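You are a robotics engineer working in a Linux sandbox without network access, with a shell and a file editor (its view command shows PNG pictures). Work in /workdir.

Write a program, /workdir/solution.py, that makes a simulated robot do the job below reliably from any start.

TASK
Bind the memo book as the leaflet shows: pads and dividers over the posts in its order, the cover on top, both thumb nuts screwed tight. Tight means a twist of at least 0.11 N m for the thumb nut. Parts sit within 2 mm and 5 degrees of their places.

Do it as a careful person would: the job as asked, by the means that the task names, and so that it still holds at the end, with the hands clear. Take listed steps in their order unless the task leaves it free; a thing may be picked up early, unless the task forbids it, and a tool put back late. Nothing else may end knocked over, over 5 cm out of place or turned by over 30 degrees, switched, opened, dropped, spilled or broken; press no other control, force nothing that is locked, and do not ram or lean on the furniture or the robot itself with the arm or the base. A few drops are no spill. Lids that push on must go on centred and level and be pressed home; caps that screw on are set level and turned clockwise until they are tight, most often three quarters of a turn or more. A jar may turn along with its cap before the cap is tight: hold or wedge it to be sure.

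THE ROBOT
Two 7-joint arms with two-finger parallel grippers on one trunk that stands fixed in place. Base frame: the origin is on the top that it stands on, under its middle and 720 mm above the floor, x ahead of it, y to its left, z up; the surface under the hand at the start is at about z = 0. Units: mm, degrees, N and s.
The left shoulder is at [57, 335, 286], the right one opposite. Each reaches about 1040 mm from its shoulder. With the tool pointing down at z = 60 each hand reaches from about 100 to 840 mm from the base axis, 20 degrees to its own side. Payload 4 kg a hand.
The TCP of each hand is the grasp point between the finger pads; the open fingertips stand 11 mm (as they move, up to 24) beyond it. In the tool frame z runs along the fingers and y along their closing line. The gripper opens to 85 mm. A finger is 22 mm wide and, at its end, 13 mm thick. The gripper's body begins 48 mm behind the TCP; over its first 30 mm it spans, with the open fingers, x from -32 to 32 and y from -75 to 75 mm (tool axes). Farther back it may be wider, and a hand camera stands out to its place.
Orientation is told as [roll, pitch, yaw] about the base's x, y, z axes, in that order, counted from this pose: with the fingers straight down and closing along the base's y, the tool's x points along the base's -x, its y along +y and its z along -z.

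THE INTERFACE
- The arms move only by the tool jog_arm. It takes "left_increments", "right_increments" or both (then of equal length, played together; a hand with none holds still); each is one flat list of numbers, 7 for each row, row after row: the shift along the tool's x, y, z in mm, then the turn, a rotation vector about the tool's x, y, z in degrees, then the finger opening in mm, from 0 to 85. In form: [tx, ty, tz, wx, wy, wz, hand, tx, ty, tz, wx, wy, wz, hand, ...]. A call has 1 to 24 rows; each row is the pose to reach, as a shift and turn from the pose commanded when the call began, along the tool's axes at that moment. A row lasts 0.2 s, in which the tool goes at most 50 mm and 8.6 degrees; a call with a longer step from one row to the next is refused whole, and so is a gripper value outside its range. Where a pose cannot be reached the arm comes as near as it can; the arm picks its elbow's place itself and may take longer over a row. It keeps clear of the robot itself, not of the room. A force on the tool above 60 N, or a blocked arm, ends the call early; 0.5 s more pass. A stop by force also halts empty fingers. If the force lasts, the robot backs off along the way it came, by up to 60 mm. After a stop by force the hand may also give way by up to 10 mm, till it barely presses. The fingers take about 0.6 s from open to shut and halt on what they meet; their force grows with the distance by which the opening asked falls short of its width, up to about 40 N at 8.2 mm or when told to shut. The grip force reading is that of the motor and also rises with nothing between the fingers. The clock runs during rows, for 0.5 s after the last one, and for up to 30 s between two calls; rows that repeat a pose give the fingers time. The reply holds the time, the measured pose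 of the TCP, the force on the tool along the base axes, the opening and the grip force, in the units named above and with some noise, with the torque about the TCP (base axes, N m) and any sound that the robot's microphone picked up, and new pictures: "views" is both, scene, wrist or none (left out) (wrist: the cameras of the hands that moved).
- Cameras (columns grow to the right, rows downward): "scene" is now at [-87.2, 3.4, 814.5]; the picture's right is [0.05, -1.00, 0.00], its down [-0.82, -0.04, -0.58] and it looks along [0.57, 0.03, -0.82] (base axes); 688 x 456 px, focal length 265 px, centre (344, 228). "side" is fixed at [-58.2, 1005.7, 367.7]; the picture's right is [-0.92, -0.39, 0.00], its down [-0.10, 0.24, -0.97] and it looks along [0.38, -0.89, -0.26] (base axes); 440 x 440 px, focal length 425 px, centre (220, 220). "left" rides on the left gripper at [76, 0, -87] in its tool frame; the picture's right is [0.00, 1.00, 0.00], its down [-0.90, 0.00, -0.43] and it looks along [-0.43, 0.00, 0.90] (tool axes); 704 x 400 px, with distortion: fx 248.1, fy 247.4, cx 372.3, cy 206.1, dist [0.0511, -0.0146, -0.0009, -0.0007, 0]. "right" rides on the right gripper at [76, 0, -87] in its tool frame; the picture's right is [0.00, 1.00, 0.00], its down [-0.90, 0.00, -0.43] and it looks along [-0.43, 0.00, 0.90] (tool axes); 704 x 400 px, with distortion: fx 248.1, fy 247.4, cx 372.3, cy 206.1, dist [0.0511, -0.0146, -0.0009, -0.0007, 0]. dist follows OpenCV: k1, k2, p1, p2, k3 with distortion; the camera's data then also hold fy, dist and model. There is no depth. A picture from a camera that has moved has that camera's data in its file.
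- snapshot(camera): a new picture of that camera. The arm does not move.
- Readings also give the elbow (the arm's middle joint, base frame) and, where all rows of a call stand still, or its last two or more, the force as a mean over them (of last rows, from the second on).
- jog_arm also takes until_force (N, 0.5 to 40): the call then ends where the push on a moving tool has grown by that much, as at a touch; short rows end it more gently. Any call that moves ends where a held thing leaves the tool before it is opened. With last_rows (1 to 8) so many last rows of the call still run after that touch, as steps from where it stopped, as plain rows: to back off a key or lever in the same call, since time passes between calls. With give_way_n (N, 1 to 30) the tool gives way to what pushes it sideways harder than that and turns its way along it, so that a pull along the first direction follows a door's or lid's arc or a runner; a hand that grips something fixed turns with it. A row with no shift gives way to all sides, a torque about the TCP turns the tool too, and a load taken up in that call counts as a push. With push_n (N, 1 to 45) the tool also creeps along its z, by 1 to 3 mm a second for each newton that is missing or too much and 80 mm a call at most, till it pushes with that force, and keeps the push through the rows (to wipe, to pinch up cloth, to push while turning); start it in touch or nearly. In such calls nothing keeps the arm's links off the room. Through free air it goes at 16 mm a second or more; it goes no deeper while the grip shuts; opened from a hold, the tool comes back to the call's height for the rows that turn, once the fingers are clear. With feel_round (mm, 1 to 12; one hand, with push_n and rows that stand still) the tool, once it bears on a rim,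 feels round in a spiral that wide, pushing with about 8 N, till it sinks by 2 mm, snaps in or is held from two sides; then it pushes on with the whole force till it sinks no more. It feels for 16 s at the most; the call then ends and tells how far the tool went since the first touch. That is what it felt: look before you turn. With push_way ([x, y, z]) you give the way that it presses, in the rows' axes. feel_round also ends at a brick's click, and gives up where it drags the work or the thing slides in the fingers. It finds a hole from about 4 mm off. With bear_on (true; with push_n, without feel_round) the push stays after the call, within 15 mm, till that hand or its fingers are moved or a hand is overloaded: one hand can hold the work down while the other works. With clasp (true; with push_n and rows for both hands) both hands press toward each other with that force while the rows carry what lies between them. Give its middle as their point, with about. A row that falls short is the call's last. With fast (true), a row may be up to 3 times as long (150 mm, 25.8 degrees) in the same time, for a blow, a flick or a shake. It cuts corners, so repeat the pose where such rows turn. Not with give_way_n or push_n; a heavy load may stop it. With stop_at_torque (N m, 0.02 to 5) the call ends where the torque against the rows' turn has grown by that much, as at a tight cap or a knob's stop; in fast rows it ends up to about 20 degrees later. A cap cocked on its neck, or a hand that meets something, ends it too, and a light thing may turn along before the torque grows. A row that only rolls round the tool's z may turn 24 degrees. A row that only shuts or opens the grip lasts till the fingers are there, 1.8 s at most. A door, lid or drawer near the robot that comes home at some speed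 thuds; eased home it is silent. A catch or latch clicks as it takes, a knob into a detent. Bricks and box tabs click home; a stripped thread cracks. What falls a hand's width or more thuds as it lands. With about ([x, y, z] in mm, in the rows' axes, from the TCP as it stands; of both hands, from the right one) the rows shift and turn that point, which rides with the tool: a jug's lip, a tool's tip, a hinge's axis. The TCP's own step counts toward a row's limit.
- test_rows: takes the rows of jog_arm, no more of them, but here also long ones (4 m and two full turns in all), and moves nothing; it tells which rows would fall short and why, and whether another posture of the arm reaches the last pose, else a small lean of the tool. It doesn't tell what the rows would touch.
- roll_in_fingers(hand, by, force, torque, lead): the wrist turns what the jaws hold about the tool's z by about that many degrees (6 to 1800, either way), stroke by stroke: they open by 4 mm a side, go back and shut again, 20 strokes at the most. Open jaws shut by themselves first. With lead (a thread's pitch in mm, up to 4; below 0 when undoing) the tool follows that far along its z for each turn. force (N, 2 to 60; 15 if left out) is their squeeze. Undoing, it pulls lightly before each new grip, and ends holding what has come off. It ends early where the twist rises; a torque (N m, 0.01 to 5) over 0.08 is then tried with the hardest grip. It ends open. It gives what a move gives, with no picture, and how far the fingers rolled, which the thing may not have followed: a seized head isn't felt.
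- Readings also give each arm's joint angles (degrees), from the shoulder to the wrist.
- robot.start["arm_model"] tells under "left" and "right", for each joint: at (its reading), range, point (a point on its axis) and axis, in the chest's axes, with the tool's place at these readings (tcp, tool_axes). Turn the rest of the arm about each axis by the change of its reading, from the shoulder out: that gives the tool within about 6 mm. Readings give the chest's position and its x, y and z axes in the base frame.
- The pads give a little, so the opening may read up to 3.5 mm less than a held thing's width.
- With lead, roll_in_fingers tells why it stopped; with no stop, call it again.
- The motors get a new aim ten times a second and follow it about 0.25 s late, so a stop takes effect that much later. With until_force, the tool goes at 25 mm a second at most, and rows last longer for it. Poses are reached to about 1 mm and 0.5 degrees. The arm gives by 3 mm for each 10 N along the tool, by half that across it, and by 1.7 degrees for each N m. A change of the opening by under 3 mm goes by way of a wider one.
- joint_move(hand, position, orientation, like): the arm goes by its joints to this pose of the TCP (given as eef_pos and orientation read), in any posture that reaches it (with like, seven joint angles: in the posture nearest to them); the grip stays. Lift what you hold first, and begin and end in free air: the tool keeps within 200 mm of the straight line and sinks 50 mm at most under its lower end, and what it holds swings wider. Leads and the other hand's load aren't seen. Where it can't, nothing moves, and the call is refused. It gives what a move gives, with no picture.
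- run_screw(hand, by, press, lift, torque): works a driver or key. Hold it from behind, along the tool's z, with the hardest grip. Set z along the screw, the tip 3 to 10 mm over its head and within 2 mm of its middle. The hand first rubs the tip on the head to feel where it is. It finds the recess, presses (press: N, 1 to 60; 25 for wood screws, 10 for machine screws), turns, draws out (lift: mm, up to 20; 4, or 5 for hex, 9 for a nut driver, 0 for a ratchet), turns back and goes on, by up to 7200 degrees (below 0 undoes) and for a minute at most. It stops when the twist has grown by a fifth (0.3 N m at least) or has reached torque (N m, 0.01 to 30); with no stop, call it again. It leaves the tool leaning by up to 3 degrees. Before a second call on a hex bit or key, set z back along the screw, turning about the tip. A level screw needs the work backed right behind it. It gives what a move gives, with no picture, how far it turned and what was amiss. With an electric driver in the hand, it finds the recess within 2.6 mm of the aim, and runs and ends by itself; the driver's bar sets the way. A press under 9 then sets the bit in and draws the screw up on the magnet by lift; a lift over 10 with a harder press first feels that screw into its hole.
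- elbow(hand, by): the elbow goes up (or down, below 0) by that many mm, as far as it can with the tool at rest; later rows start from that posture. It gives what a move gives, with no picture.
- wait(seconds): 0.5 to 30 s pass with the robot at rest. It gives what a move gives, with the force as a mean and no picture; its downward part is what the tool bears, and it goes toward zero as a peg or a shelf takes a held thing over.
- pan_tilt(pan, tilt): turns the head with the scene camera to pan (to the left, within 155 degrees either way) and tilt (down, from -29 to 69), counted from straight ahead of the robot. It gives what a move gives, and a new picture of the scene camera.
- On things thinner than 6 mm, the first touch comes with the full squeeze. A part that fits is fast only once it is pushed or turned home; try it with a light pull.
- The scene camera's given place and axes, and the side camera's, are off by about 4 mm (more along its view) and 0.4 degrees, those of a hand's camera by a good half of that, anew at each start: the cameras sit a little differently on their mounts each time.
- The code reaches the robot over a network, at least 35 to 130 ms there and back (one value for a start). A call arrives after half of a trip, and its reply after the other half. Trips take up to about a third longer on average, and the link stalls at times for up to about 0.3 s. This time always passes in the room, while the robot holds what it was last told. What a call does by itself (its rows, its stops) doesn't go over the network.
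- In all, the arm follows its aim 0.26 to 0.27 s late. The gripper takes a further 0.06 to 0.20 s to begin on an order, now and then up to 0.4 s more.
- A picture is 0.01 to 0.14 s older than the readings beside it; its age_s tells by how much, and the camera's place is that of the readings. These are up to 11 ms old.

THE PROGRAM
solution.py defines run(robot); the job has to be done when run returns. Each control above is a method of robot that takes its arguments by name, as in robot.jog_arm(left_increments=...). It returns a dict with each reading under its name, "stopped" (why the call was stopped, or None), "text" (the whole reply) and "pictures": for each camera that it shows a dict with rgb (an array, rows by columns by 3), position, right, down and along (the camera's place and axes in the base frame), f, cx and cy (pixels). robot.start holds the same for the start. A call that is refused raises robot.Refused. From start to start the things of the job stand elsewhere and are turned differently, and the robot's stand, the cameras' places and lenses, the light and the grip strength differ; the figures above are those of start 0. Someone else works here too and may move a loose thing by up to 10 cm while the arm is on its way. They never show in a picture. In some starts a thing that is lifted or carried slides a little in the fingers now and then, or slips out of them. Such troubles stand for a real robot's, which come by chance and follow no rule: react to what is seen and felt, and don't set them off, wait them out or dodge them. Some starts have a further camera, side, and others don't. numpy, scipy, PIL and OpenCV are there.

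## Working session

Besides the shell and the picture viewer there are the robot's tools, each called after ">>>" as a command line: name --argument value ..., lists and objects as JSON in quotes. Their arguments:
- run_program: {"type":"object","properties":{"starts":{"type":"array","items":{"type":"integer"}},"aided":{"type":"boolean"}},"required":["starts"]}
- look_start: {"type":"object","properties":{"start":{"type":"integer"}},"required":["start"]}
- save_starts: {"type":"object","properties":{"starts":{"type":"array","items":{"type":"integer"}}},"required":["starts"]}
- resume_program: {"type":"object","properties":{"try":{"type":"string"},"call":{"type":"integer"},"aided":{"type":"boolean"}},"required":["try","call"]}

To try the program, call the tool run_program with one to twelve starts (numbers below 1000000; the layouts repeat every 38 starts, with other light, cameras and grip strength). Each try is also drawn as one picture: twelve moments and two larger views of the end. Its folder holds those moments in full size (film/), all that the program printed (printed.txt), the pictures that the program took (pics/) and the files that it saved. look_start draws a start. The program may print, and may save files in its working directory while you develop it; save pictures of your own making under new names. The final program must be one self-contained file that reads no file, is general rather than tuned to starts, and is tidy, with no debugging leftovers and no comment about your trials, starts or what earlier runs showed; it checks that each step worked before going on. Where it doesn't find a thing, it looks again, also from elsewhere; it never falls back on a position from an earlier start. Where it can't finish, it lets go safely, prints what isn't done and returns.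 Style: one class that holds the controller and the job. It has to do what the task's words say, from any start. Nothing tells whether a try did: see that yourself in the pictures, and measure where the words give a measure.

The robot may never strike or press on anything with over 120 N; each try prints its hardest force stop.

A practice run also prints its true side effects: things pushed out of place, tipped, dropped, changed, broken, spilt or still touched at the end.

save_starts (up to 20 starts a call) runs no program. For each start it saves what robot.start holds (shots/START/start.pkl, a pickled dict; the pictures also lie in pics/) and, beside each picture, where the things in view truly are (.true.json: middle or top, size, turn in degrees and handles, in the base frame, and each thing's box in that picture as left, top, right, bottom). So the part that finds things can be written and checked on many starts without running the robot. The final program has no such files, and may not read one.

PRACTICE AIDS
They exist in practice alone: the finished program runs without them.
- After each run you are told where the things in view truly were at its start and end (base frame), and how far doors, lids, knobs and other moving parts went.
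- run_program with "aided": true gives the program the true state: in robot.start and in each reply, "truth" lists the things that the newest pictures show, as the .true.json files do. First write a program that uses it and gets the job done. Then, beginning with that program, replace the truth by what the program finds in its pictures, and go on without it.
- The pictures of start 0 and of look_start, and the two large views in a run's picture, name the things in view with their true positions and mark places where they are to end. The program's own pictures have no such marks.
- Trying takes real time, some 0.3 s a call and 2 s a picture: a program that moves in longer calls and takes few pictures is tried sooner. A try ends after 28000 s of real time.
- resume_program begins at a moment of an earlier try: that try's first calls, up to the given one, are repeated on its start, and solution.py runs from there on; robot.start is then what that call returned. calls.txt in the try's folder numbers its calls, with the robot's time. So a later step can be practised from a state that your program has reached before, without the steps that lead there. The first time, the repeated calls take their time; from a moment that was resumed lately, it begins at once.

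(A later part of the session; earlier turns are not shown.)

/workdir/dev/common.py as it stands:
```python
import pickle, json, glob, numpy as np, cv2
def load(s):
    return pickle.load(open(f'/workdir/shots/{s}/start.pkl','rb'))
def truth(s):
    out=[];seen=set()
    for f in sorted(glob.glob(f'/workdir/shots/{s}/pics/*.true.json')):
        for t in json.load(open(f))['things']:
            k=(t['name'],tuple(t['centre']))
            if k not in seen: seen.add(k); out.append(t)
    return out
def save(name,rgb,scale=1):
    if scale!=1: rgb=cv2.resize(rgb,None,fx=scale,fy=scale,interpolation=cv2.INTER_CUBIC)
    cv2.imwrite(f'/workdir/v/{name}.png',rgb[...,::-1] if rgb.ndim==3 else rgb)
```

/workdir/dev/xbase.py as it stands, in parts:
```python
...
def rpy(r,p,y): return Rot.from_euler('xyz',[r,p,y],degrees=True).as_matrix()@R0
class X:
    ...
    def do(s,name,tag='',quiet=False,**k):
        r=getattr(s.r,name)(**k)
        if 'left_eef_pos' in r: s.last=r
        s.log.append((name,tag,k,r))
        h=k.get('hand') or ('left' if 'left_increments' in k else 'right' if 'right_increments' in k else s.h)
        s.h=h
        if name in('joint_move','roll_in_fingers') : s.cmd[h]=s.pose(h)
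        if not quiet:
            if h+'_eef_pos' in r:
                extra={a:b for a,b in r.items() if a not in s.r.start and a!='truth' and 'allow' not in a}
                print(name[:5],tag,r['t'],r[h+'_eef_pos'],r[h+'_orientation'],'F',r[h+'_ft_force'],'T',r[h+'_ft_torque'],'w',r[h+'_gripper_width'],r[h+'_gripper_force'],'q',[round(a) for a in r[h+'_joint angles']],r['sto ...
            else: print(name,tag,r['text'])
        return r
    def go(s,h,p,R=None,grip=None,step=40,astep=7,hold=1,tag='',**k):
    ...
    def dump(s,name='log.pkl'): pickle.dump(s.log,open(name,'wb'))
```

```bash
cd /workdir; sed -e "s/{'.*//" -e 's/the force on the tool changed.*/FORCE/' runs/004_start4/printed.txt | head -27 | cut -c1-200; cat > dev/mont.py <<'EOF'
import sys,pickle,cv2,numpy as np
L=pickle.load(open(sys.argv[1]+'/log.pkl','rb'))
I=[]
for name,tag,k,r in L:
    for n,p in r['pictures'].items():
        if n in('left','right'):
            i=p['rgb'][:,130:614].copy(); cv2.putText(i,f'{len(I)} {tag}',(5,20),0,.6,(255,255,0),2); I.append(i)
if len(sys.argv)>2: I=[I[int(a)] for a in sys.argv[2:]]
while len(I)%3: I.append(I[0]*0)
cv2.imwrite('/workdir/v/a.png',np.vstack([np.hstack(I[i:i+3]) for i in range(0,len(I),3)])[...,::-1])
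EOF
python3 dev/mont.py runs/004_start4 1 2 3 5 7 9 11 12 15
```

```text
jog_a  3.4 [199.0, -60.8, 149.3] [0.1, -0.2, 89.8] F [-0.7, -0.1, -0.5] T [0.01, -0.03, 0.0] w 85.1 0.1 q [68, 25, -3, 106, 2, 49, 18]  
wait  4.6 [199.2, -61.0, 149.7] [0.1, -0.1, 89.7] F [0.4, 0.0, 0.7] T [0.02, -0.01, 0.02] w 85.1 0.1 q [68, 25, -3, 106, 2, 49, 18]  
wait  6.2 [199.2, -60.9, 149.7] [0.1, -0.1, 89.7] F [-0.1, 0.5, 0.2] T [0.0, 0.05, -0.02] w 85.1 0.1 q [68, 25, -3, 106, 2, 49, 18]  
jog_a  8.3 [148.1, 38.9, 151.4] [0.0, 0.1, 90.2] F [-0.5, -0.5, -0.2] T [-0.02, 0.0, 0.02] w 85.1 0.1 q [70, 13, -3, 125, 1, 42, 16]  
wait  9.9 [148.1, 38.9, 151.4] [0.0, 0.1, 90.2] F [0.3, -0.3, -0.6] T [0.0, 0.03, 0.0] w 85.1 0.1 q [70, 13, -3, 125, 1, 42, 16]  
jog_a  13.6 [331.2, 0.5, 150.5] [0.0, 0.0, 90.2] F [0.2, -0.4, -0.3] T [0.0, -0.01, 0.01] w 85.1 0.1 q [51, 26, 1, 104, -1, 50, 40]  
wait  15.2 [331.2, 0.5, 150.5] [0.0, 0.0, 90.2] F [0.0, 0.8, 0.7] T [0.02, -0.02, 0.0] w 85.1 0.1 q [51, 26, 1, 104, -1, 50, 40]  
jog_a touch85 20.6 [330.3, -0.1, 10.6] [0.0, 0.0, 90.2] F [0.6, -0.6, -0.2] T [0.03, -0.01, 0.01] w 85.1 0.3 q [52, 42, 2, 111, -2, 28, 41] stopped in row 14 (left hand): FORCE
wait  21.7 [330.3, -0.1, 10.7] [0.0, 0.0, 90.2] F [0.8, 1.6, 0.0] T [0.03, 0.01, -0.02] w 85.1 0.1 q [52, 42, 1, 110, -2, 28, 41]  
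jog_a touch70 26.2 [329.2, -0.1, 16.2] [0.0, 0.0, 89.7] F [0.3, -0.2, 0.6] T [0.0, -0.02, -0.05] w 70.3 0.3 q [51, 41, 1, 110, -2, 28, 41] stopped in row 12 (left hand): FORCE
wait  27.3 [329.3, -0.1, 16.2] [0.1, 0.0, 89.7] F [-0.5, -0.3, 0.8] T [0.02, 0.0, -0.01] w 70.3 0.2 q [51, 41, 1, 110, -2, 28, 41]  
jog_a touch56 31.4 [330.6, -0.3, 19.7] [0.0, 0.0, 90.2] F [-0.5, 0.4, 0.0] T [0.0, -0.02, 0.01] w 56.6 0.0 q [51, 41, 1, 110, -2, 29, 41] stopped in row 9 (left hand): FORCE
wait  32.5 [330.0, -0.1, 19.7] [0.0, 0.0, 90.2] F [0.3, -0.4, 0.6] T [0.01, -0.01, -0.03] w 56.6 0.1 q [51, 41, 1, 110, -2, 29, 41]  
jog_a touch21 36.1 [330.0, 0.6, 24.1] [0.0, -0.1, 89.7] F [-0.4, 0.7, 0.1] T [-0.01, 0.0, -0.01] w 21.2 0.0 q [51, 40, 1, 110, -1, 30, 41] stopped in row 7 (left hand): FORCE
wait  37.3 [330.1, 0.5, 24.1] [0.0, 0.0, 89.7] F [-0.9, 0.3, 0.2] T [-0.02, 0.01, 0.02] w 21.2 0.1 q [51, 40, 1, 110, -1, 30, 41]  
jog_a  38.7 [329.4, 0.3, 119.3] [0.0, 0.0, 89.7] F [-0.6, -0.2, -0.9] T [-0.04, 0.01, 0.01] w 70.3 0.0 q [51, 29, 0, 106, 0, 44, 40]  
jog_a hover 41.6 [152.7, -71.2, 110.9] [0.2, 0.0, 153.3] F [-0.2, -0.1, -0.1] T [0.0, -0.01, 0.0] w 70.3 0.2 q [89, 29, 17, 110, -12, 42, -38]  
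jog_a  43.7 [152.5, -70.6, 19.4] [0.2, 0.0, 153.2] F [-0.6, 0.1, 0.5] T [-0.03, -0.01, -0.01] w 70.3 0.1 q [85, 40, 12, 114, -17, 28, -34]  
jog_a grasp 45.5 [152.8, -71.0, 20.0] [0.0, 0.0, 153.3] F [-0.6, -0.7, 0.1] T [-0.01, -0.04, 0.01] w 55.7 40.4 q [85, 40, 12, 114, -17, 28, -34]  
jog_a  47.4 [152.0, -69.3, 100.3] [0.0, 0.0, 153.3] F [0.7, 0.8, -0.5] T [0.0, -0.01, -0.02] w 55.7 40.4 q [88, 30, 16, 111, -12, 41, -38]  
jog_a above 51.6 [289.6, -219.9, 101.1] [0.2, -0.2, -89.9] F [-1.0, -0.2, -2.0] T [-0.01, 0.0, -0.03] w 55.7 40.6 q [88, 55, 45, 71, -38, 69, -133]  
jog_a above2 53.1 [290.2, -219.9, 80.0] [0.2, -0.2, -89.9] F [-0.5, 0.1, 0.2] T [-0.02, 0.03, 0.01] w 55.7 40.5 q [88, 56, 44, 72, -39, 67, -132]  
jog_a enter 55.8 [291.1, -219.9, 62.1] [0.2, -0.2, -89.9] F [0.3, 0.0, -0.9] T [0.04, 0.0, 0.02] w 55.7 40.5 q [88, 58, 44, 72, -40, 65, -132]  
jog_a down 58.5 [290.3, -220.4, 28.0] [0.1, -0.2, -89.9] F [0.2, 0.6, 2.0] T [0.05, 0.06, 0.04] w 55.7 40.6 q [87, 60, 42, 73, -42, 62, -131]  
wait  59.6 [290.2, -220.2, 28.0] [0.1, -0.1, -89.9] F [1.2, -0.9, 2.0] T [0.08, 0.03, 0.01] w 55.7 40.6 q [87, 60, 42, 73, -42, 62, -131]  
jog_a release 61.1 [290.2, -219.8, 26.8] [0.1, -0.1, -89.9] F [-0.2, -0.2, -0.2] T [-0.03, 0.04, -0.02] w 65.8 0.0 q [87, 60, 42, 73, -42, 61, -130]  
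jog_a up 62.6 [289.3, -219.5, 111.5] [0.1, -0.1, -89.9] F [0.3, 0.6, 0.3] T [0.02, 0.02, 0.04] w 65.8 0.2 q [88, 54, 46, 70, -38, 70, -133]  
```

View /workdir/v/a.png

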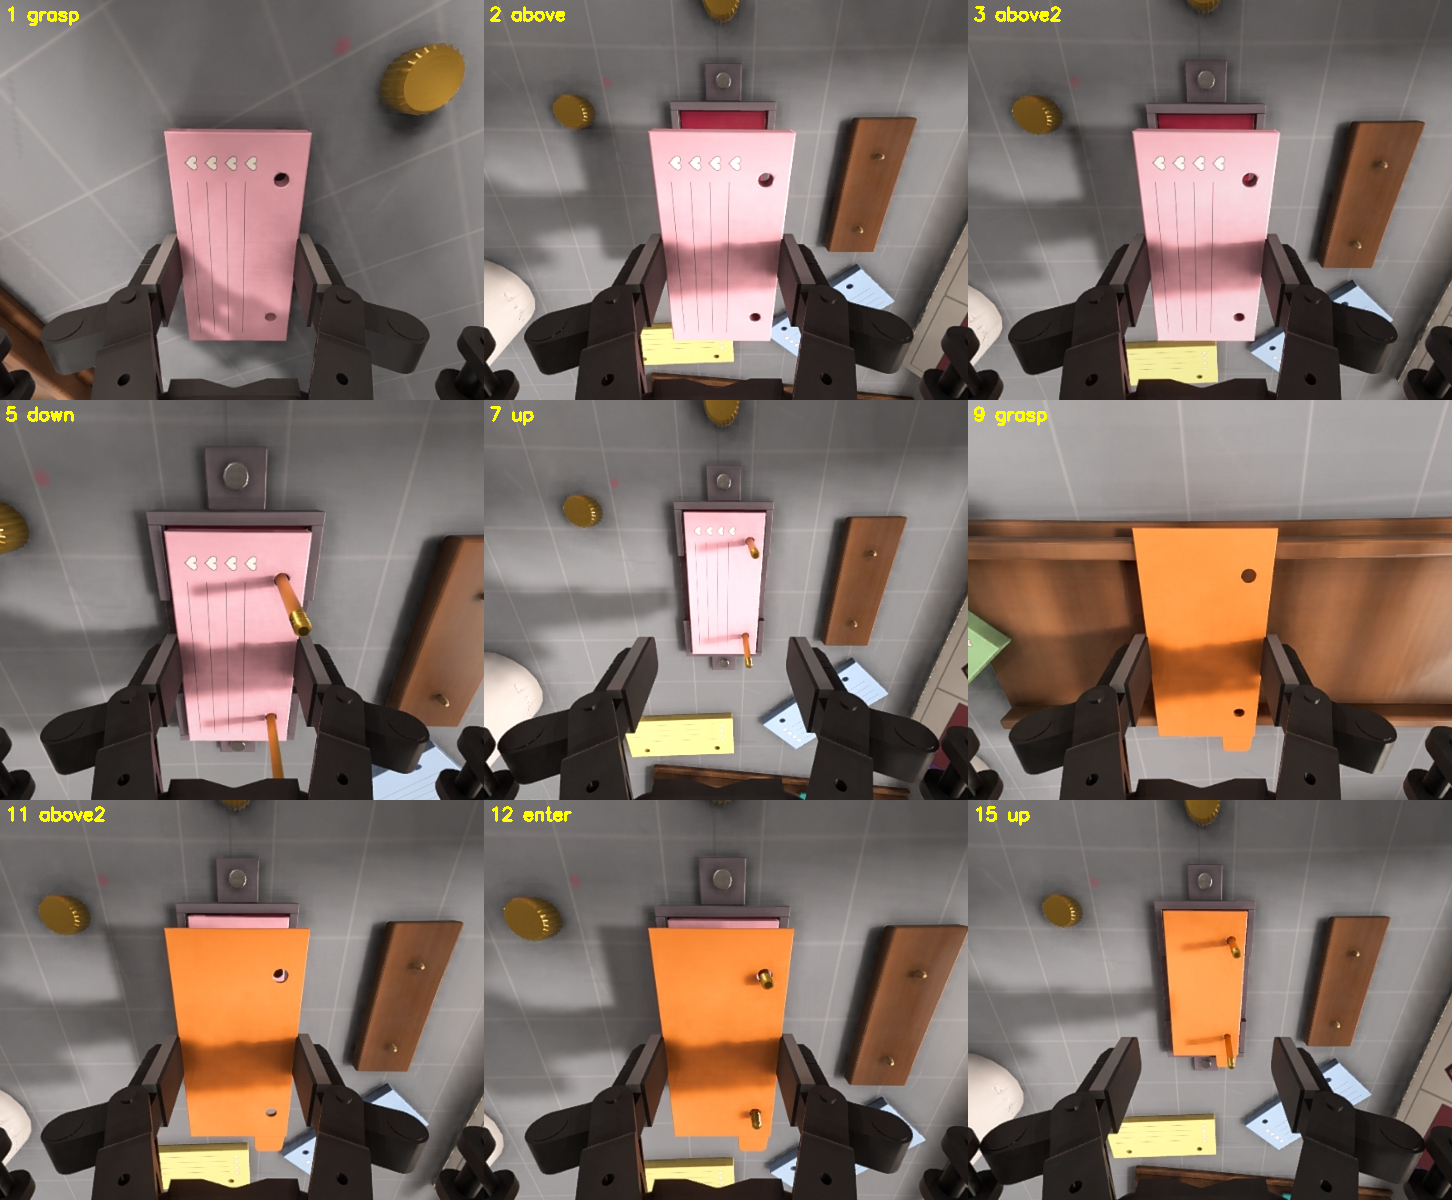

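```bash
cd /workdir; cat > dev/x3.py <<'EOF'
def run(robot):
    x=X(robot); h='left'
    def tr(r,name,near):
        T=[t for t in r['truth'] if t['name']==name]
        t=min(T,key=lambda t:np.hypot(t['centre'][0]-near[0],t['centre'][1]-near[1])); print('  truth',t['centre'],t['yaw'],t['tilt']); return t
    def sheet(h,p,yaw,zg,place_yaw,zrel):
        x.go(h,[*p,110],rpy(0,0,yaw),grip=68,views='wrist',tag='hover',quiet=True)
        x.go(h,[*p,zg],step=20,hold=2,quiet=True)
        x.go(h,None,grip=0,hold=3,tag='grasp')
        x.go(h,[*p,105],step=20,quiet=True)
        x.go(h,[290,-219.5,105],rpy(0,0,place_yaw),quiet=True)
        x.go(h,[290,-219.5,80],step=10,hold=2,views='wrist',tag='above2',quiet=True)
        x.go(h,[290,-219.5,zrel],step=4,until_force=5,tag='down')
        x.go(h,None,grip=66,hold=2,quiet=True)
        x.go(h,[290,-220,110],views='wrist',tag='up',quiet=True)
    try:
        x.go(h,[330,0,120],rpy(0,0,180),quiet=True)
        for r_,p_ in((0,0),(8,0),(16,0),(24,0),(32,0),(40,0),(0,15),(0,-15)):
            R=rpy(0,0,180)@Rot.from_euler('xy',[r_,p_],degrees=True).as_matrix()
            x.go(h,[330,-10,55],R,grip=66,hold=2,quiet=True)
            x.go(h,[330,-10,5],until_force=2,step=3,tag=f'touch {r_} {p_}')
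            x.go(h,[330,-10,55],quiet=True)
        x.go(h,[400,60,120],rpy(0,0,180),quiet=True)
        x.go(h,[458,123.5,60],rpy(0,0,187),grip=40,views='wrist',tag='predrag',quiet=True)
        x.go(h,[458,123.5,20],until_force=3,step=3,tag='touch')
        p=x.cmd[h][0]
        r=x.go(h,p+[40,5,0],step=4,push_n=4,views='wrist',tag='drag')
        r=x.go(h,x.cmd[h][0]+[0,0,80],views='wrist',tag='dragged',quiet=True)
        t=tr(r,'front cover',(480,120))
        x.go(h,[380,150,200],rpy(0,0,90),quiet=True)
        h='right'
        x.go(h,[300,-450,200],rpy(0,0,90),quiet=True)
        sheet(h,(241,-400),182,20,-90,38)
        sheet(h,(400.9,-544.6),-98,35,-90,44)
        x.go(h,[300,-550,250],rpy(0,0,180),quiet=True)
        h='left'
        sheet(h,(54,144),129,24,-90,49)
        x.go(h,[380,150,200],rpy(0,0,180),quiet=True)
        h='right'
        sheet(h,(228.9,-518.6),-98,35,-90,54)
        sheet(h,(393,-356),46+180,20,90,58)
        x.go(h,[300,-550,250],rpy(0,0,90),quiet=True)
        h='left'
        c=t['centre'][:2]; yaw=t['yaw']
        x.go(h,[*c,110],rpy(0,0,yaw),grip=68,views='wrist',tag='hover',quiet=True)
        x.go(h,[*c,25],step=20,quiet=True)
        x.go(h,[*c,10],step=2,until_force=2,tag='touch')
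        x.go(h,x.cmd[h][0]+[0,0,2.5],grip=0,hold=3,views='wrist',tag='grasp')
        x.go(h,[*c,105],step=20,quiet=True)
        x.go(h,[290,-219.5,105],rpy(0,0,-90),quiet=True)
        x.go(h,[290,-219.5,80],step=10,hold=2,views='wrist',tag='above2',quiet=True)
        x.go(h,[290,-219.5,64],step=3,until_force=5,tag='down')
        x.go(h,None,grip=66,hold=2,quiet=True)
        x.go(h,[290,-220,110],views='wrist',tag='up',quiet=True)
    finally: x.dump()
EOF
sed -i "s/if a not in s.r.start and a!='truth' and 'allow' not in a}/if a not in s.r.start and a!='truth' and 'allow' not in a and 'mean' not in a and 'stopped' not in a}/; s/r\['stopped'\] or ''/(r['stopped'] or '')[:60]/" dev/xbase.py
cat dev/xbase.py dev/x3.py > solution.py
```

```text
(no output)
```

>>> resume_program --try "runs/004_start4" --call 41 --aided true

```text
start 4: the program ran to its end; ended at 275 s after 90 calls; force stops 0; side effects: none; picture: runs/005_start4/film.png
truly, at the start (base frame, mm): punched note pad middle [153.0, -70.0, 4.0], turned 153.0 degrees; tab divider middle [215.0, 103.0, 19.0], turned -93.0 degrees; punched note pad middle [241.0, -400.0, 4.0], turned -178.0 degrees; tab divider middle [400.0, -551.0, 19.0], turned -98.0 degrees; punched note pad middle [54.0, 144.0, 8.0], turned 129.0 degrees; tab divider middle [228.0, -525.0, 19.0], turned -98.0 degrees; punched note pad middle [393.0, -356.0, 4.0], turned 46.0 degrees; front cover middle [446.0, 122.0, 12.0], turned -83.0 degrees; thumb nut middle [192.0, -162.0, 8.0], turned -97.0 degrees; thumb nut middle [289.0, -101.0, 8.0], turned 51.0 degrees; page rest middle [358.0, -538.0, 9.0], turned -98.0 degrees; page rest middle [259.0, 108.0, 9.0], turned -93.0 degrees; nut board middle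 [400.0, -220.0, 8.0], turned -90.0 degrees; back cover middle [290.0, -220.0, 31.0], turned -90.0 degrees; leaflet middle [607.0, -220.0, 118.0], turned -90.0 degrees; pen end knob middle [300.0, 325.0, 19.0], turned -90.0 degrees
truly, at the end (base frame, mm): punched note pad middle [289.0, -220.0, 12.0], turned -90.0 degrees; tab divider middle [289.0, -227.0, 17.0], turned -90.0 degrees; punched note pad middle [241.0, -400.0, 4.0], turned -178.0 degrees; tab divider middle [289.0, -227.0, 19.0], turned -90.0 degrees; punched note pad middle [56.0, 145.0, 7.0], turned 130.0 degrees; tab divider middle [289.0, -227.0, 21.0], turned -90.0 degrees; punched note pad middle [289.0, -221.0, 26.0], turned -90.0 degrees; front cover middle [324.0, -220.0, 27.0], turned -90.0 degrees; thumb nut middle [192.0, -162.0, 8.0], turned -97.0 degrees; thumb nut middle [289.0, -101.0, 8.0], turned 51.0 degrees; back cover middle [289.0, -220.0, 31.0], turned -90.0 degrees; nut board middle [400.0, -220.0, 8.0], turned -90.0 degrees; page rest middle [358.0, -538.0, 9.0], turned -98.0 degrees; leaflet middle [607.0, -220.0, 118.0], turned -90.0 degrees; page rest middle [269.0, 108.0, 9.0], turned -92.0 degrees
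ool changed 
jog_a touch 136.1 [457.5, 123.1, 36.0] [-0.3, -0.1, -173.1] F [-0.3, 0.6, 1.8] T [-0.01, 0.01, 0.03] w 40.9 0.7 q [36, 41, 13, 106, -15, 35, -21] stopped in row 11 (left hand): the force on the tool changed 
jog_a drag 139.2 [497.7, 127.3, 22.4] [0.0, -0.1, -173.3] F [-2.2, -0.5, 5.3] T [-0.1, 0.04, -0.04] w 40.9 0.7 q [33, 45, 13, 99, -15, 38, -19]  
  truth [447.0, 122.0, 12.0] -84.0 21
jog_a grasp 156.9 [242.9, -401.6, 102.1] [-0.3, -0.3, -177.8] F [0.0, -0.5, -0.1] T [0.01, 0.02, 0.0] w 0.3 29.5 q [-80, 40, -87, 145, 57, 50, -49]  
jog_a down 166.1 [290.2, -218.1, 42.1] [0.0, -0.4, -90.4] F [0.1, 0.1, 1.5] T [0.04, 0.02, 0.0] w 0.3 30.8 q [-21, 56, -75, 139, 76, 56, -20] stopped in row 12 (right hand): the force on the tool change 
jog_a grasp 175.7 [400.2, -545.6, 36.1] [0.0, -0.1, -97.9] F [0.5, 0.3, 0.0] T [0.03, 0.02, -0.01] w 55.9 40.5 q [-76, 73, -81, 113, 77, 76, 48]  
jog_a down 184.3 [289.2, -219.8, 43.9] [0.0, 0.1, -89.9] F [1.0, 0.2, 0.1] T [-0.02, -0.02, -0.02] w 55.9 40.6 q [-22, 56, -75, 140, 76, 56, -19]  
jog_a grasp 199.9 [72.3, 141.6, 110.2] [-0.6, -0.7, 126.7] F [0.3, 0.0, -0.2] T [0.04, 0.02, 0.03] w 0.5 33.5 q [25, 36, -86, 145, 52, 47, -99]  
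jog_a down 210.0 [292.6, -217.0, 47.6] [-0.2, 0.2, -89.9] F [-0.4, 0.4, 0.1] T [0.01, 0.02, 0.02] w 0.5 33.0 q [62, 54, -11, 71, 10, 56, -164]  
jog_a grasp 223.3 [229.3, -518.9, 36.0] [0.0, 0.1, -97.9] F [0.0, 0.6, 2.6] T [0.03, -0.01, -0.04] w 55.9 40.3 q [-96, 81, -95, 140, 80, 86, 38]  
jog_a down 231.4 [289.5, -219.7, 53.3] [0.0, -0.2, -90.0] F [0.0, 0.0, -0.2] T [-0.01, -0.03, -0.03] w 55.9 41.3 q [-23, 58, -80, 139, 74, 60, -19]  
jog_a grasp 240.4 [392.7, -354.9, 20.1] [-0.1, 0.0, -133.8] F [0.9, -0.5, -0.8] T [0.01, -0.01, 0.04] w 56.1 40.2 q [-48, 63, -71, 126, 77, 60, -24]  
jog_a down 250.8 [289.6, -219.3, 58.2] [0.0, 0.2, 90.1] F [-0.5, -2.9, -0.3] T [-0.01, 0.03, -0.06] w 56.1 40.6 q [3, 27, -29, 140, 40, 21, -158]  
jog_a touch 263.5 [448.5, 124.2, 22.8] [-0.1, 0.2, -83.9] F [-0.8, -0.2, 1.3] T [0.0, 0.01, 0.03] w 68.3 0.0 q [22, 42, -8, 107, 10, 32, -133] stopped in row 3 (left hand): the force on the tool changed  
jog_a grasp 264.9 [448.6, 122.3, 37.2] [1.3, -0.2, -84.0] F [-7.6, -0.6, 24.5] T [0.11, -0.6, -0.06] w 28.8 40.1 q [23, 40, -8, 108, 10, 32, -134]  
jog_a down 272.4 [305.6, -218.5, 97.3] [3.7, -0.4, -89.5] F [2.4, 1.4, 1.6] T [0.04, -0.07, -0.12] w 3.1 36.0 q [64, 50, -7, 70, 10, 59, -164] stopped in row 3 (left hand): the force on the tool changed
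```

```bash
cd /workdir; head -8 runs/005_start4/printed.txt | cut -c1-110; python3 - <<'EOF'
import pickle,sys,numpy as np
sys.path.insert(0,'dev')
L=pickle.load(open('runs/005_start4/log.pkl','rb'))
for i,(n,tag,k,r) in enumerate(L):
    if 27<=i<=36 or 47<=i<=52:
        h='left' if 'left_increments' in k else 'right'
        print(i,tag,h,r[h+'_eef_pos'],r[h+'_orientation'],r[h+'_joint angles'],r[h+'_elbow'],r['stopped'],[l for l in r['text'].split('\n') if not l.startswith(('left_','right_','chest','head','t:'))])
EOF
python3 dev/mont.py runs/005_start4 0 1 2 19 20 21
```

```text
jog_a touch 0 0 90.0 [329.0, -11.1, 17.2] [0.0, -0.1, -179.8] F [0.5, -0.4, 0.8] T [0.02, -0.02, -0.01] w 66.7
jog_a touch 8 0 95.8 [329.9, -8.8, 22.9] [-7.9, 0.0, 179.8] F [-0.6, 0.9, 0.9] T [0.01, 0.01, -0.02] w 66.7 0.
jog_a touch 16 0 101.3 [329.9, -9.8, 28.0] [-16.1, 0.1, -179.9] F [0.1, -0.9, 0.4] T [0.02, 0.02, 0.02] w 66.7
jog_a touch 24 0 106.4 [330.3, -10.1, 32.8] [-23.9, 0.2, -179.9] F [-0.2, 0.4, 0.6] T [-0.02, 0.03, 0.0] w 66.
jog_a touch 32 0 111.2 [329.7, -10.5, 37.1] [-32.1, -0.2, 180.0] F [-0.2, -0.4, 1.3] T [-0.02, 0.04, 0.01] w 6
jog_a touch 40 0 115.8 [329.2, -9.9, 40.7] [-40.0, 0.0, -180.0] F [0.8, 0.7, 0.9] T [0.0, -0.02, -0.01] w 66.4
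jog_a touch 0 15 122.7 [330.3, -9.7, 19.4] [-0.1, 14.8, 179.8] F [0.0, 0.6, 0.6] T [0.03, 0.01, 0.02] w 66.9 0
jog_a touch 0 -15 129.2 [331.1, -10.2, 19.4] [0.1, -14.7, -179.9] F [-0.1, -0.7, 0.7] T [0.04, -0.01, -0.01] w
27 touch left [457.5, 123.1, 36.0] [-0.3, -0.1, -173.1] [36.5, 40.8, 13.4, 105.8, -14.9, 35.3, -20.9] [284.1, 171.0, 603.4] stopped in row 11 (left hand): the force on the tool changed by as much as was asked; the commanded pose now lies on the row's line, as far along as the tool got ["left joints allow a turn about the tool's z of: [270.0, -200.0]", "stopped in row 11 (left hand): the force on the tool changed by as much as was asked; the commanded pose now lies on the row's line, as far along as the tool got"]
28 drag left [497.7, 127.3, 22.4] [0.0, -0.1, -173.3] [32.9, 45.0, 12.7, 99.2, -14.8, 37.5, -18.7] [312.8, 172.6, 585.6] None ["left joints allow a turn about the tool's z of: [260.0, -200.0]"]
29 dragged left [497.0, 130.4, 99.2] [-0.2, 0.0, -173.1] [34.3, 37.0, 15.1, 96.7, -12.0, 47.9, -20.9] [275.4, 193.1, 619.4] None ["left joints allow a turn about the tool's z of: [260.0, -200.0]"]
30  left [380.6, 149.7, 198.2] [-0.2, -0.2, 90.0] [20.9, 16.0, -10.5, 110.0, 3.9, 54.3, 56.6] [170.8, 294.3, 690.9] None ["left joints allow a turn about the tool's z of: [190.0, -310.0]"]
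31  right [300.6, -449.7, 201.0] [0.0, 0.1, 89.8] [-26.5, 3.0, 0.1, 125.4, 0.1, 51.5, -63.6] [79.5, -346.7, 710.7] None ["right joints allow a turn about the tool's z of: [110.0, -240.0]"]
32 hover right [240.5, -400.8, 110.2] [-0.2, -0.1, -177.8] [-75.9, 18.9, -65.2, 144.8, 33.8, 31.6, -15.5] [84.5, -459.5, 685.7] None ["right joints allow a turn about the tool's z of: [170.0, -240.0]"]
33  right [242.9, -401.6, 102.2] [-0.4, -0.3, -177.8] [-80.1, 40.4, -86.7, 144.9, 57.3, 49.8, -48.7] [96.2, -594.5, 608.5] None ['right hand out of reach, approached as far as the arm can: row 1 (row 1: joint 4 at its end (1 is at the shoulder); short by 10.0 mm and 0.0 degrees)', "right joints allow a turn about the tool's z of: [170.0, -240.0]"]
34 grasp right [242.9, -401.6, 102.1] [-0.3, -0.3, -177.8] [-80.1, 40.4, -86.7, 144.9, 57.3, 49.8, -48.8] [96.2, -594.5, 608.5] None ["right joints allow a turn about the tool's z of: [170.0, -240.0]"]
35  right [241.1, -400.2, 105.0] [-0.2, -0.4, -177.9] [-80.6, 39.1, -87.0, 144.9, 55.9, 49.2, -47.6] [87.6, -588.6, 616.4] None ["right joints allow a turn about the tool's z of: [160.0, -240.0]"]
36  right [289.3, -217.2, 103.2] [-0.1, -0.5, -90.3] [-27.7, 50.1, -86.9, 135.5, 61.0, 61.3, -9.3] [336.2, -487.7, 561.6] None ["right joints allow a turn about the tool's z of: [340.0, -210.0]"]
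47 down right [289.2, -219.8, 43.9] [0.0, 0.1, -89.9] [-21.8, 56.2, -75.1, 139.9, 76.4, 55.6, -19.2] [375.3, -467.9, 524.0] None ["right joints allow a turn about the tool's z of: [320.0, -200.0]"]
48  right [289.2, -219.8, 43.9] [0.0, 0.1, -89.9] [-21.8, 56.2, -75.1, 139.8, 76.3, 55.7, -19.2] [378.5, -466.3, 525.4] None ["right joints allow a turn about the tool's z of: [320.0, -200.0]"]
49 up right [289.8, -220.9, 110.1] [0.1, 0.1, -89.9] [-30.0, 49.5, -88.8, 135.4, 59.8, 61.7, -7.1] [327.4, -497.9, 564.8] None ["right joints allow a turn about the tool's z of: [340.0, -210.0]"]
50  right [300.0, -550.8, 250.3] [0.1, 0.0, -180.0] [-100.6, 44.7, -101.2, 109.4, 44.1, 83.8, -10.9] [-2.3, -613.4, 588.7] None ["right joints allow a turn about the tool's z of: [210.0, -210.0]"]
51 hover left [73.3, 142.1, 112.7] [-0.2, -0.4, 126.7] [23.7, 34.3, -86.9, 145.1, 50.9, 46.1, -97.4] [278.6, 247.4, 637.1] None ['left hand out of reach, approached as far as the arm can: row 9 (row 9: joint 4 at its end (1 is at the shoulder); short by 20.0 mm and 2.0 degrees)', "left joints allow a turn about the tool's z of: [300.0, -120.0]"]
52  left [72.7, 141.5, 110.3] [-0.2, -0.4, 126.7] [24.7, 35.5, -86.8, 145.1, 52.2, 46.8, -99.3] [280.2, 242.4, 630.8] None ['left hand out of reach, approached as far as the arm can: row 1 (row 1: joint 4 at its end (1 is at the shoulder); short by 15.0 mm and 0.0 degrees)', "left joints allow a turn about the tool's z of: [300.0, -120.0]"]
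```

View /workdir/v/a.png

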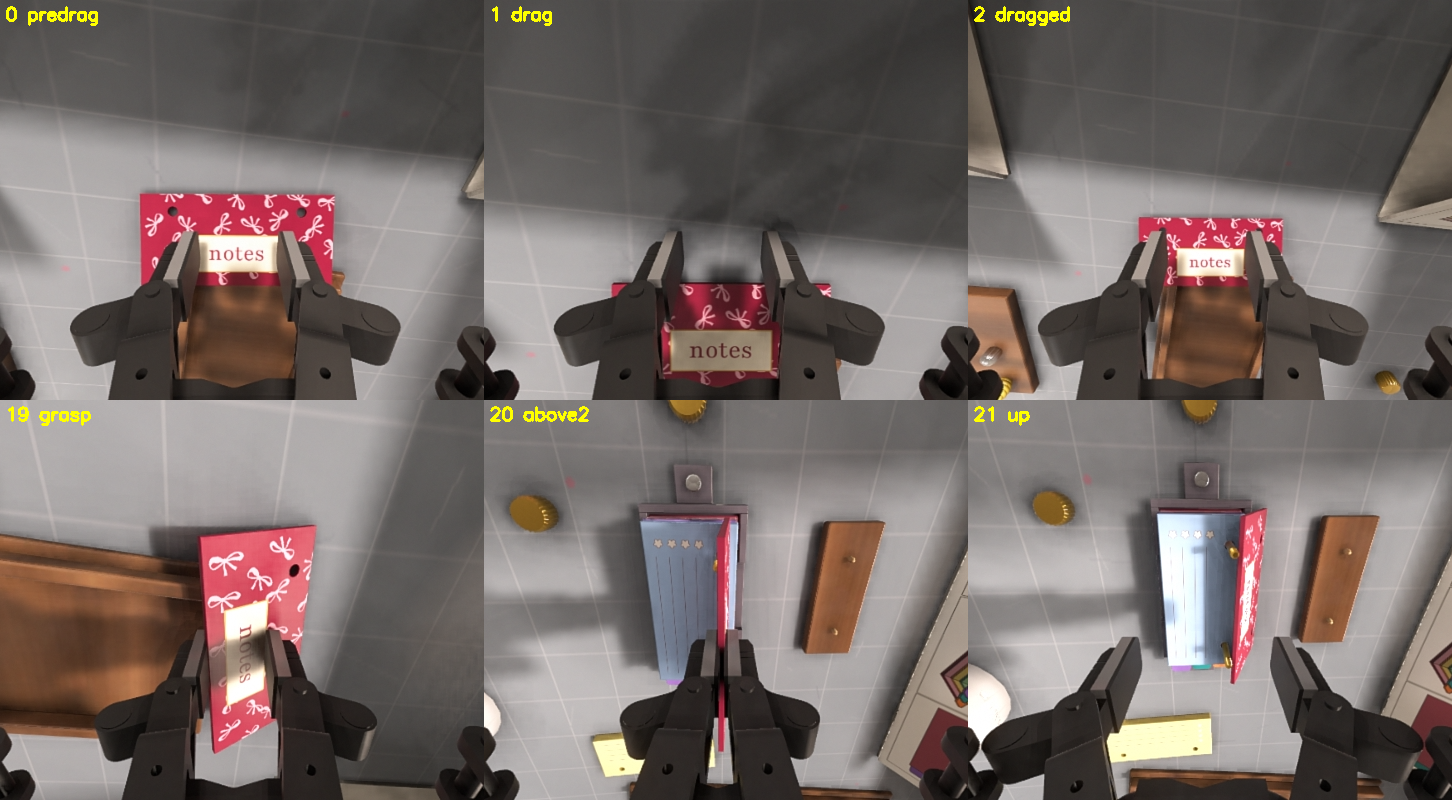

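```bash
cd /workdir; cat > dev/x4.py <<'EOF'
def run(robot):
    x=X(robot); h='left'
    def tr(r,name):
        for t in r['truth']:
            if t['name']==name: print('  truth',t['centre'],t['yaw'],t['tilt'],t['foot_top_z'])
    try:
        x.go(h,[289,-101,110],rpy(0,0,180),grip=40,views='wrist',quiet=True)
        x.go(h,[289,-101,28],step=20,hold=2,views='wrist')
        x.go(h,None,grip=0,hold=3,views='wrist',tag='grasp')
        x.go(h,[289,-101,100],step=20,quiet=True)
        x.go(h,[308,-179.5,100],rpy(0,0,90),hold=2,views='wrist',tag='above')
        r=x.go(h,[308,-179.5,70],step=2,until_force=3,views='wrist',tag='down'); tr(r,'thumb nut')
        r=x.go(h,None,push_n=4,hold=5,tag='push')
        for i in range(3):
            r=x.do('roll_in_fingers',hand=h,by=720,force=15,torque=0.15,lead=1.0); print(r['text'].split('head pan')[0].split('right_elbow')[1],r['stopped'])
            r=x.do('snapshot',camera='left',quiet=True); tr(r,'thumb nut')
            if x.log[-2][3]['stopped']: break
        x.grip[h]=40
        x.go(h,x.cmd[h][0]+[0,0,40],views='wrist')
        x.go(h,[300,-100,150],quiet=True)
        x.do('joint_move',hand=h,position=[350,300,200],orientation=[0,0,-90],like=[0,20,0,110,0,50,170])
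        x.do('joint_move',hand=h,position=[300,-100,150],orientation=[0,0,90],like=[60,20,0,110,0,50,30])
        x.do('joint_move',hand=h,position=[300,-100,150],orientation=[0,0,90],like=[20,20,-50,110,30,50,30])
    finally: x.dump()
EOF
cat dev/xbase.py dev/x4.py > solution.py; cd dev; python3 -c "
from common import *
for s in range(0,38):
    T=truth(s); b=[t for t in T if t['name']=='nut board'][0]['centre']; b=np.array([b[0]-110,b[1]])
    print(s,b,*['%s %s %d'%(t['name'][:9],(np.array(t['centre'][:2])-b).astype(int),t['yaw']) for t in T if t['name'] in('leaflet','bead pattern card','bead board','page rest')],[ (np.array(t['centre'][:2])-b).astype(int).tolist() for t in T if t['name']=='window handle'])
print({t['name']:t.get('size') for s in range(38) for t in truth(s)})
"
```

```text
0 [290.  80.] page rest [119 316] -86 leaflet [314 -27] -89 page rest [  49 -316] -90 [[489, 176]]
1 [290.  30.] page rest [  9 330] -82 leaflet [317   0] -90 page rest [  14 -308] -84 []
2 [ 290. -120.] leaflet [317   0] -90 page rest [-11 338] -95 page rest [ 104 -332] -102 []
3 [ 290. -320.] page rest [ -34 -225] -87 page rest [134 314] -98 leaflet [286  -8] -92 []
4 [ 290. -220.] page rest [  68 -318] -98 page rest [-31 328] -93 leaflet [317   0] -90 []
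5 [290.  30.] page rest [  92 -325] -92 leaflet [309 -26] -92 page rest [181 269] -89 []
6 [290. 180.] page rest [ 80 322] -91 bead patt [293 610] -90 leaflet [317   0] -90 []
7 [290.  80.] leaflet [317   0] -90 page rest [ 15 318] -94 page rest [   4 -346] -93 bead patt [293 610] -90 []
8 [ 290. -120.] leaflet [317   0] -90 page rest [  45 -321] -89 page rest [  8 277] -99 []
9 [290. -20.] page rest [ 105 -291] -90 leaflet [317   0] -90 page rest [ 14 316] -100 []
10 [290. -20.] page rest [ 31 341] -96 leaflet [310  30] -92 bead patt [294 610] -90 []
11 [290.  80.] page rest [   3 -337] -103 page rest [ 13 320] -94 leaflet [317   0] -90 bead patt [293 610] -90 []
12 [290. 180.] bead patt [294 610] -90 leaflet [307  -7] -90 page rest [  70 -331] -103 []Traceback (most recent call last):
  File "<string>", line 4, in <module>
    T=truth(s); b=[t for t in T if t['name']=='nut board'][0]['centre']; b=np.array([b[0]-110,b[1]])
                  ~~~~~~~~~~~~~~~~~~~~~~~~~~~~~~~~~~~~~~~~^^^
IndexError: list index out of range
```

>>> resume_program --try "runs/004_start4" --call 41 --aided true

```text
start 4: the program ran to its end; ended at 302 s after 18 calls; force stops 0; side effects: none; picture: runs/006_start4/film.png
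truly, at the start (base frame, mm): punched note pad middle [153.0, -70.0, 4.0], turned 153.0 degrees; tab divider middle [215.0, 103.0, 19.0], turned -93.0 degrees; punched note pad middle [241.0, -400.0, 4.0], turned -178.0 degrees; tab divider middle [400.0, -551.0, 19.0], turned -98.0 degrees; punched note pad middle [54.0, 144.0, 8.0], turned 129.0 degrees; tab divider middle [228.0, -525.0, 19.0], turned -98.0 degrees; punched note pad middle [393.0, -356.0, 4.0], turned 46.0 degrees; front cover middle [446.0, 122.0, 12.0], turned -83.0 degrees; thumb nut middle [192.0, -162.0, 8.0], turned -97.0 degrees; thumb nut middle [289.0, -101.0, 8.0], turned 51.0 degrees; page rest middle [358.0, -538.0, 9.0], turned -98.0 degrees; page rest middle [259.0, 108.0, 9.0], turned -93.0 degrees; nut board middle [400.0, -220.0, 8.0], turned -90.0 degrees; back cover middle [290.0, -220.0, 31.0], turned -90.0 degrees; leaflet middle [607.0, -220.0, 118.0], turned -90.0 degrees; pen end knob middle [300.0, 325.0, 19.0], turned -90.0 degrees
truly, at the end (base frame, mm): punched note pad middle [290.0, -220.0, 12.0], turned -90.0 degrees; tab divider middle [290.0, -226.0, 17.0], turned -90.0 degrees; punched note pad middle [241.0, -400.0, 4.0], turned -178.0 degrees; tab divider middle [400.0, -551.0, 19.0], turned -98.0 degrees; punched note pad middle [54.0, 144.0, 8.0], turned 129.0 degrees; tab divider middle [228.0, -525.0, 19.0], turned -98.0 degrees; punched note pad middle [393.0, -356.0, 4.0], turned 46.0 degrees; front cover middle [446.0, 122.0, 12.0], turned -83.0 degrees; thumb nut middle [192.0, -162.0, 8.0], turned -97.0 degrees; thumb nut middle [308.0, -180.0, 56.0], turned -40.0 degrees; back cover middle [290.0, -221.0, 31.0], turned -90.0 degrees; nut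 board middle [400.0, -220.0, 8.0], turned -90.0 degrees; page rest middle [259.0, 108.0, 9.0], turned -93.0 degrees; page rest middle [358.0, -538.0, 9.0], turned -98.0 degrees; leaflet middle [607.0, -220.0, 118.0], turned -90.0 degrees; pen end knob middle [300.0, 325.0, 19.0], turned -90.0 degrees
20, 98, -22, 40, -43]  
jog_a above 94.2 [307.8, -180.4, 100.2] [-0.1, -0.1, 90.1] F [-0.1, -0.7, 0.5] T [-0.01, 0.0, 0.05] w 20.4 40.4 q [64, 46, -1, 76, 1, 58, 25]  
jog_a down 97.0 [307.4, -180.1, 84.0] [-0.1, -0.1, 90.1] F [-0.2, 1.3, 0.9] T [0.0, -0.01, 0.0] w 20.4 40.7 q [63, 47, -1, 77, 1, 56, 25] stopped in row 11 (left hand): the force on the tool changed 
  truth [192.0, -162.0, 8.0] -97.0 0 [0.0, 15.0]
  truth [308.0, -181.0, 64.0] -40.0 0 [56.0, 71.0]
jog_a push 98.9 [307.3, -179.6, 81.5] [0.1, -0.2, 90.1] F [-0.2, 3.9, 5.7] T [0.08, 0.15, 0.01] w 20.4 40.5 q [63, 47, -1, 77, 1, 55, 25]  
roll_  156.4 [307.6, -179.2, 80.4] [-0.3, -0.4, 90.2] F [-0.5, 0.5, 0.0] T [-0.03, -0.01, 0.02] w 31.4 0.1 q [58, 48, -11, 77, 11, 56, 18]  {'fingers rolled': 720.0, 'strokes': 6}
: [222.0, -419.8, 664.5]
chest position: [0.1, -0.1, 285.9]
chest axes: [[1.0, 0.0, 0.0], [0.0, 1.0, 0.0], [0.0, 0.0, 1.0]]
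 None
  truth [192.0, -162.0, 8.0] -97.0 0 [0.0, 15.0]
  truth [308.0, -180.0, 59.0] -42.0 0 [52.0, 67.0]
roll_  214.9 [307.7, -179.7, 79.2] [-0.4, -1.1, 89.5] F [-1.4, 0.3, -0.4] T [0.01, -0.04, -0.02] w 31.4 0.1 q [57, 49, -14, 76, 13, 57, 17]  {'fingers rolled': 720.0, 'strokes': 6}
: [223.7, -417.5, 663.5]
chest position: [0.1, -0.1, 285.9]
chest axes: [[1.0, 0.0, 0.0], [0.0, 1.0, 0.0], [0.0, 0.0, 1.0]]
 None
  truth [192.0, -162.0, 8.0] -97.0 0 [0.0, 15.0]
  truth [308.0, -180.0, 58.0] -44.0 0 [50.0, 65.0]
roll_  278.9 [308.1, -180.7, 79.6] [0.0, -1.9, 91.1] F [0.0, 0.1, -0.1] T [0.03, -0.02, -0.04] w 31.4 0.0 q [57, 50, -14, 75, 13, 59, 16] the twist at the wrist rose to the torque asked for {'fingers rolled': 710.0, 'strokes': 7}
: [223.7, -417.5, 663.5]
chest position: [0.1, -0.1, 285.9]
chest axes: [[1.0, 0.0, 0.0], [0.0, 1.0, 0.0], [0.0, 0.0, 1.0]]
 the twist at the wrist rose to the torque asked for
  truth [192.0, -162.0, 8.0] -97.0 0 [0.0, 15.0]
  truth [308.0, -180.0, 56.0] -40.0 0 [49.0, 64.0]
jog_a  280.1 [306.3, -178.7, 119.7] [0.0, -1.9, 91.1] F [-0.4, -0.2, 0.0] T [-0.03, -0.02, 0.0] w 40.1 0.0 q [57, 46, -14, 73, 12, 64, 16]  
joint  290.8 [350.1, 299.7, 199.7] [0.1, -0.2, -89.8] F [-0.1, -0.4, -0.7] T [0.02, -0.03, 0.0] w 40.1 0.2 q [119, -41, 80, 124, -137, -70, 30]  
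joint  299.2 [299.8, -99.7, 150.1] [-0.2, 0.2, 90.3] F [-0.4, -0.3, 1.0] T [-0.01, 0.02, 0.01] w 40.1 0.1 q [68, 33, 12, 91, -8, 56, 35]  
joint  301.9 [299.7, -99.8, 150.0] [0.1, -0.1, 89.7] F [0.5, 0.3, -1.3] T [0.02, 0.03, 0.01] w 40.1 0.0 q [42, 38, -31, 90, 22, 59, 12]
```

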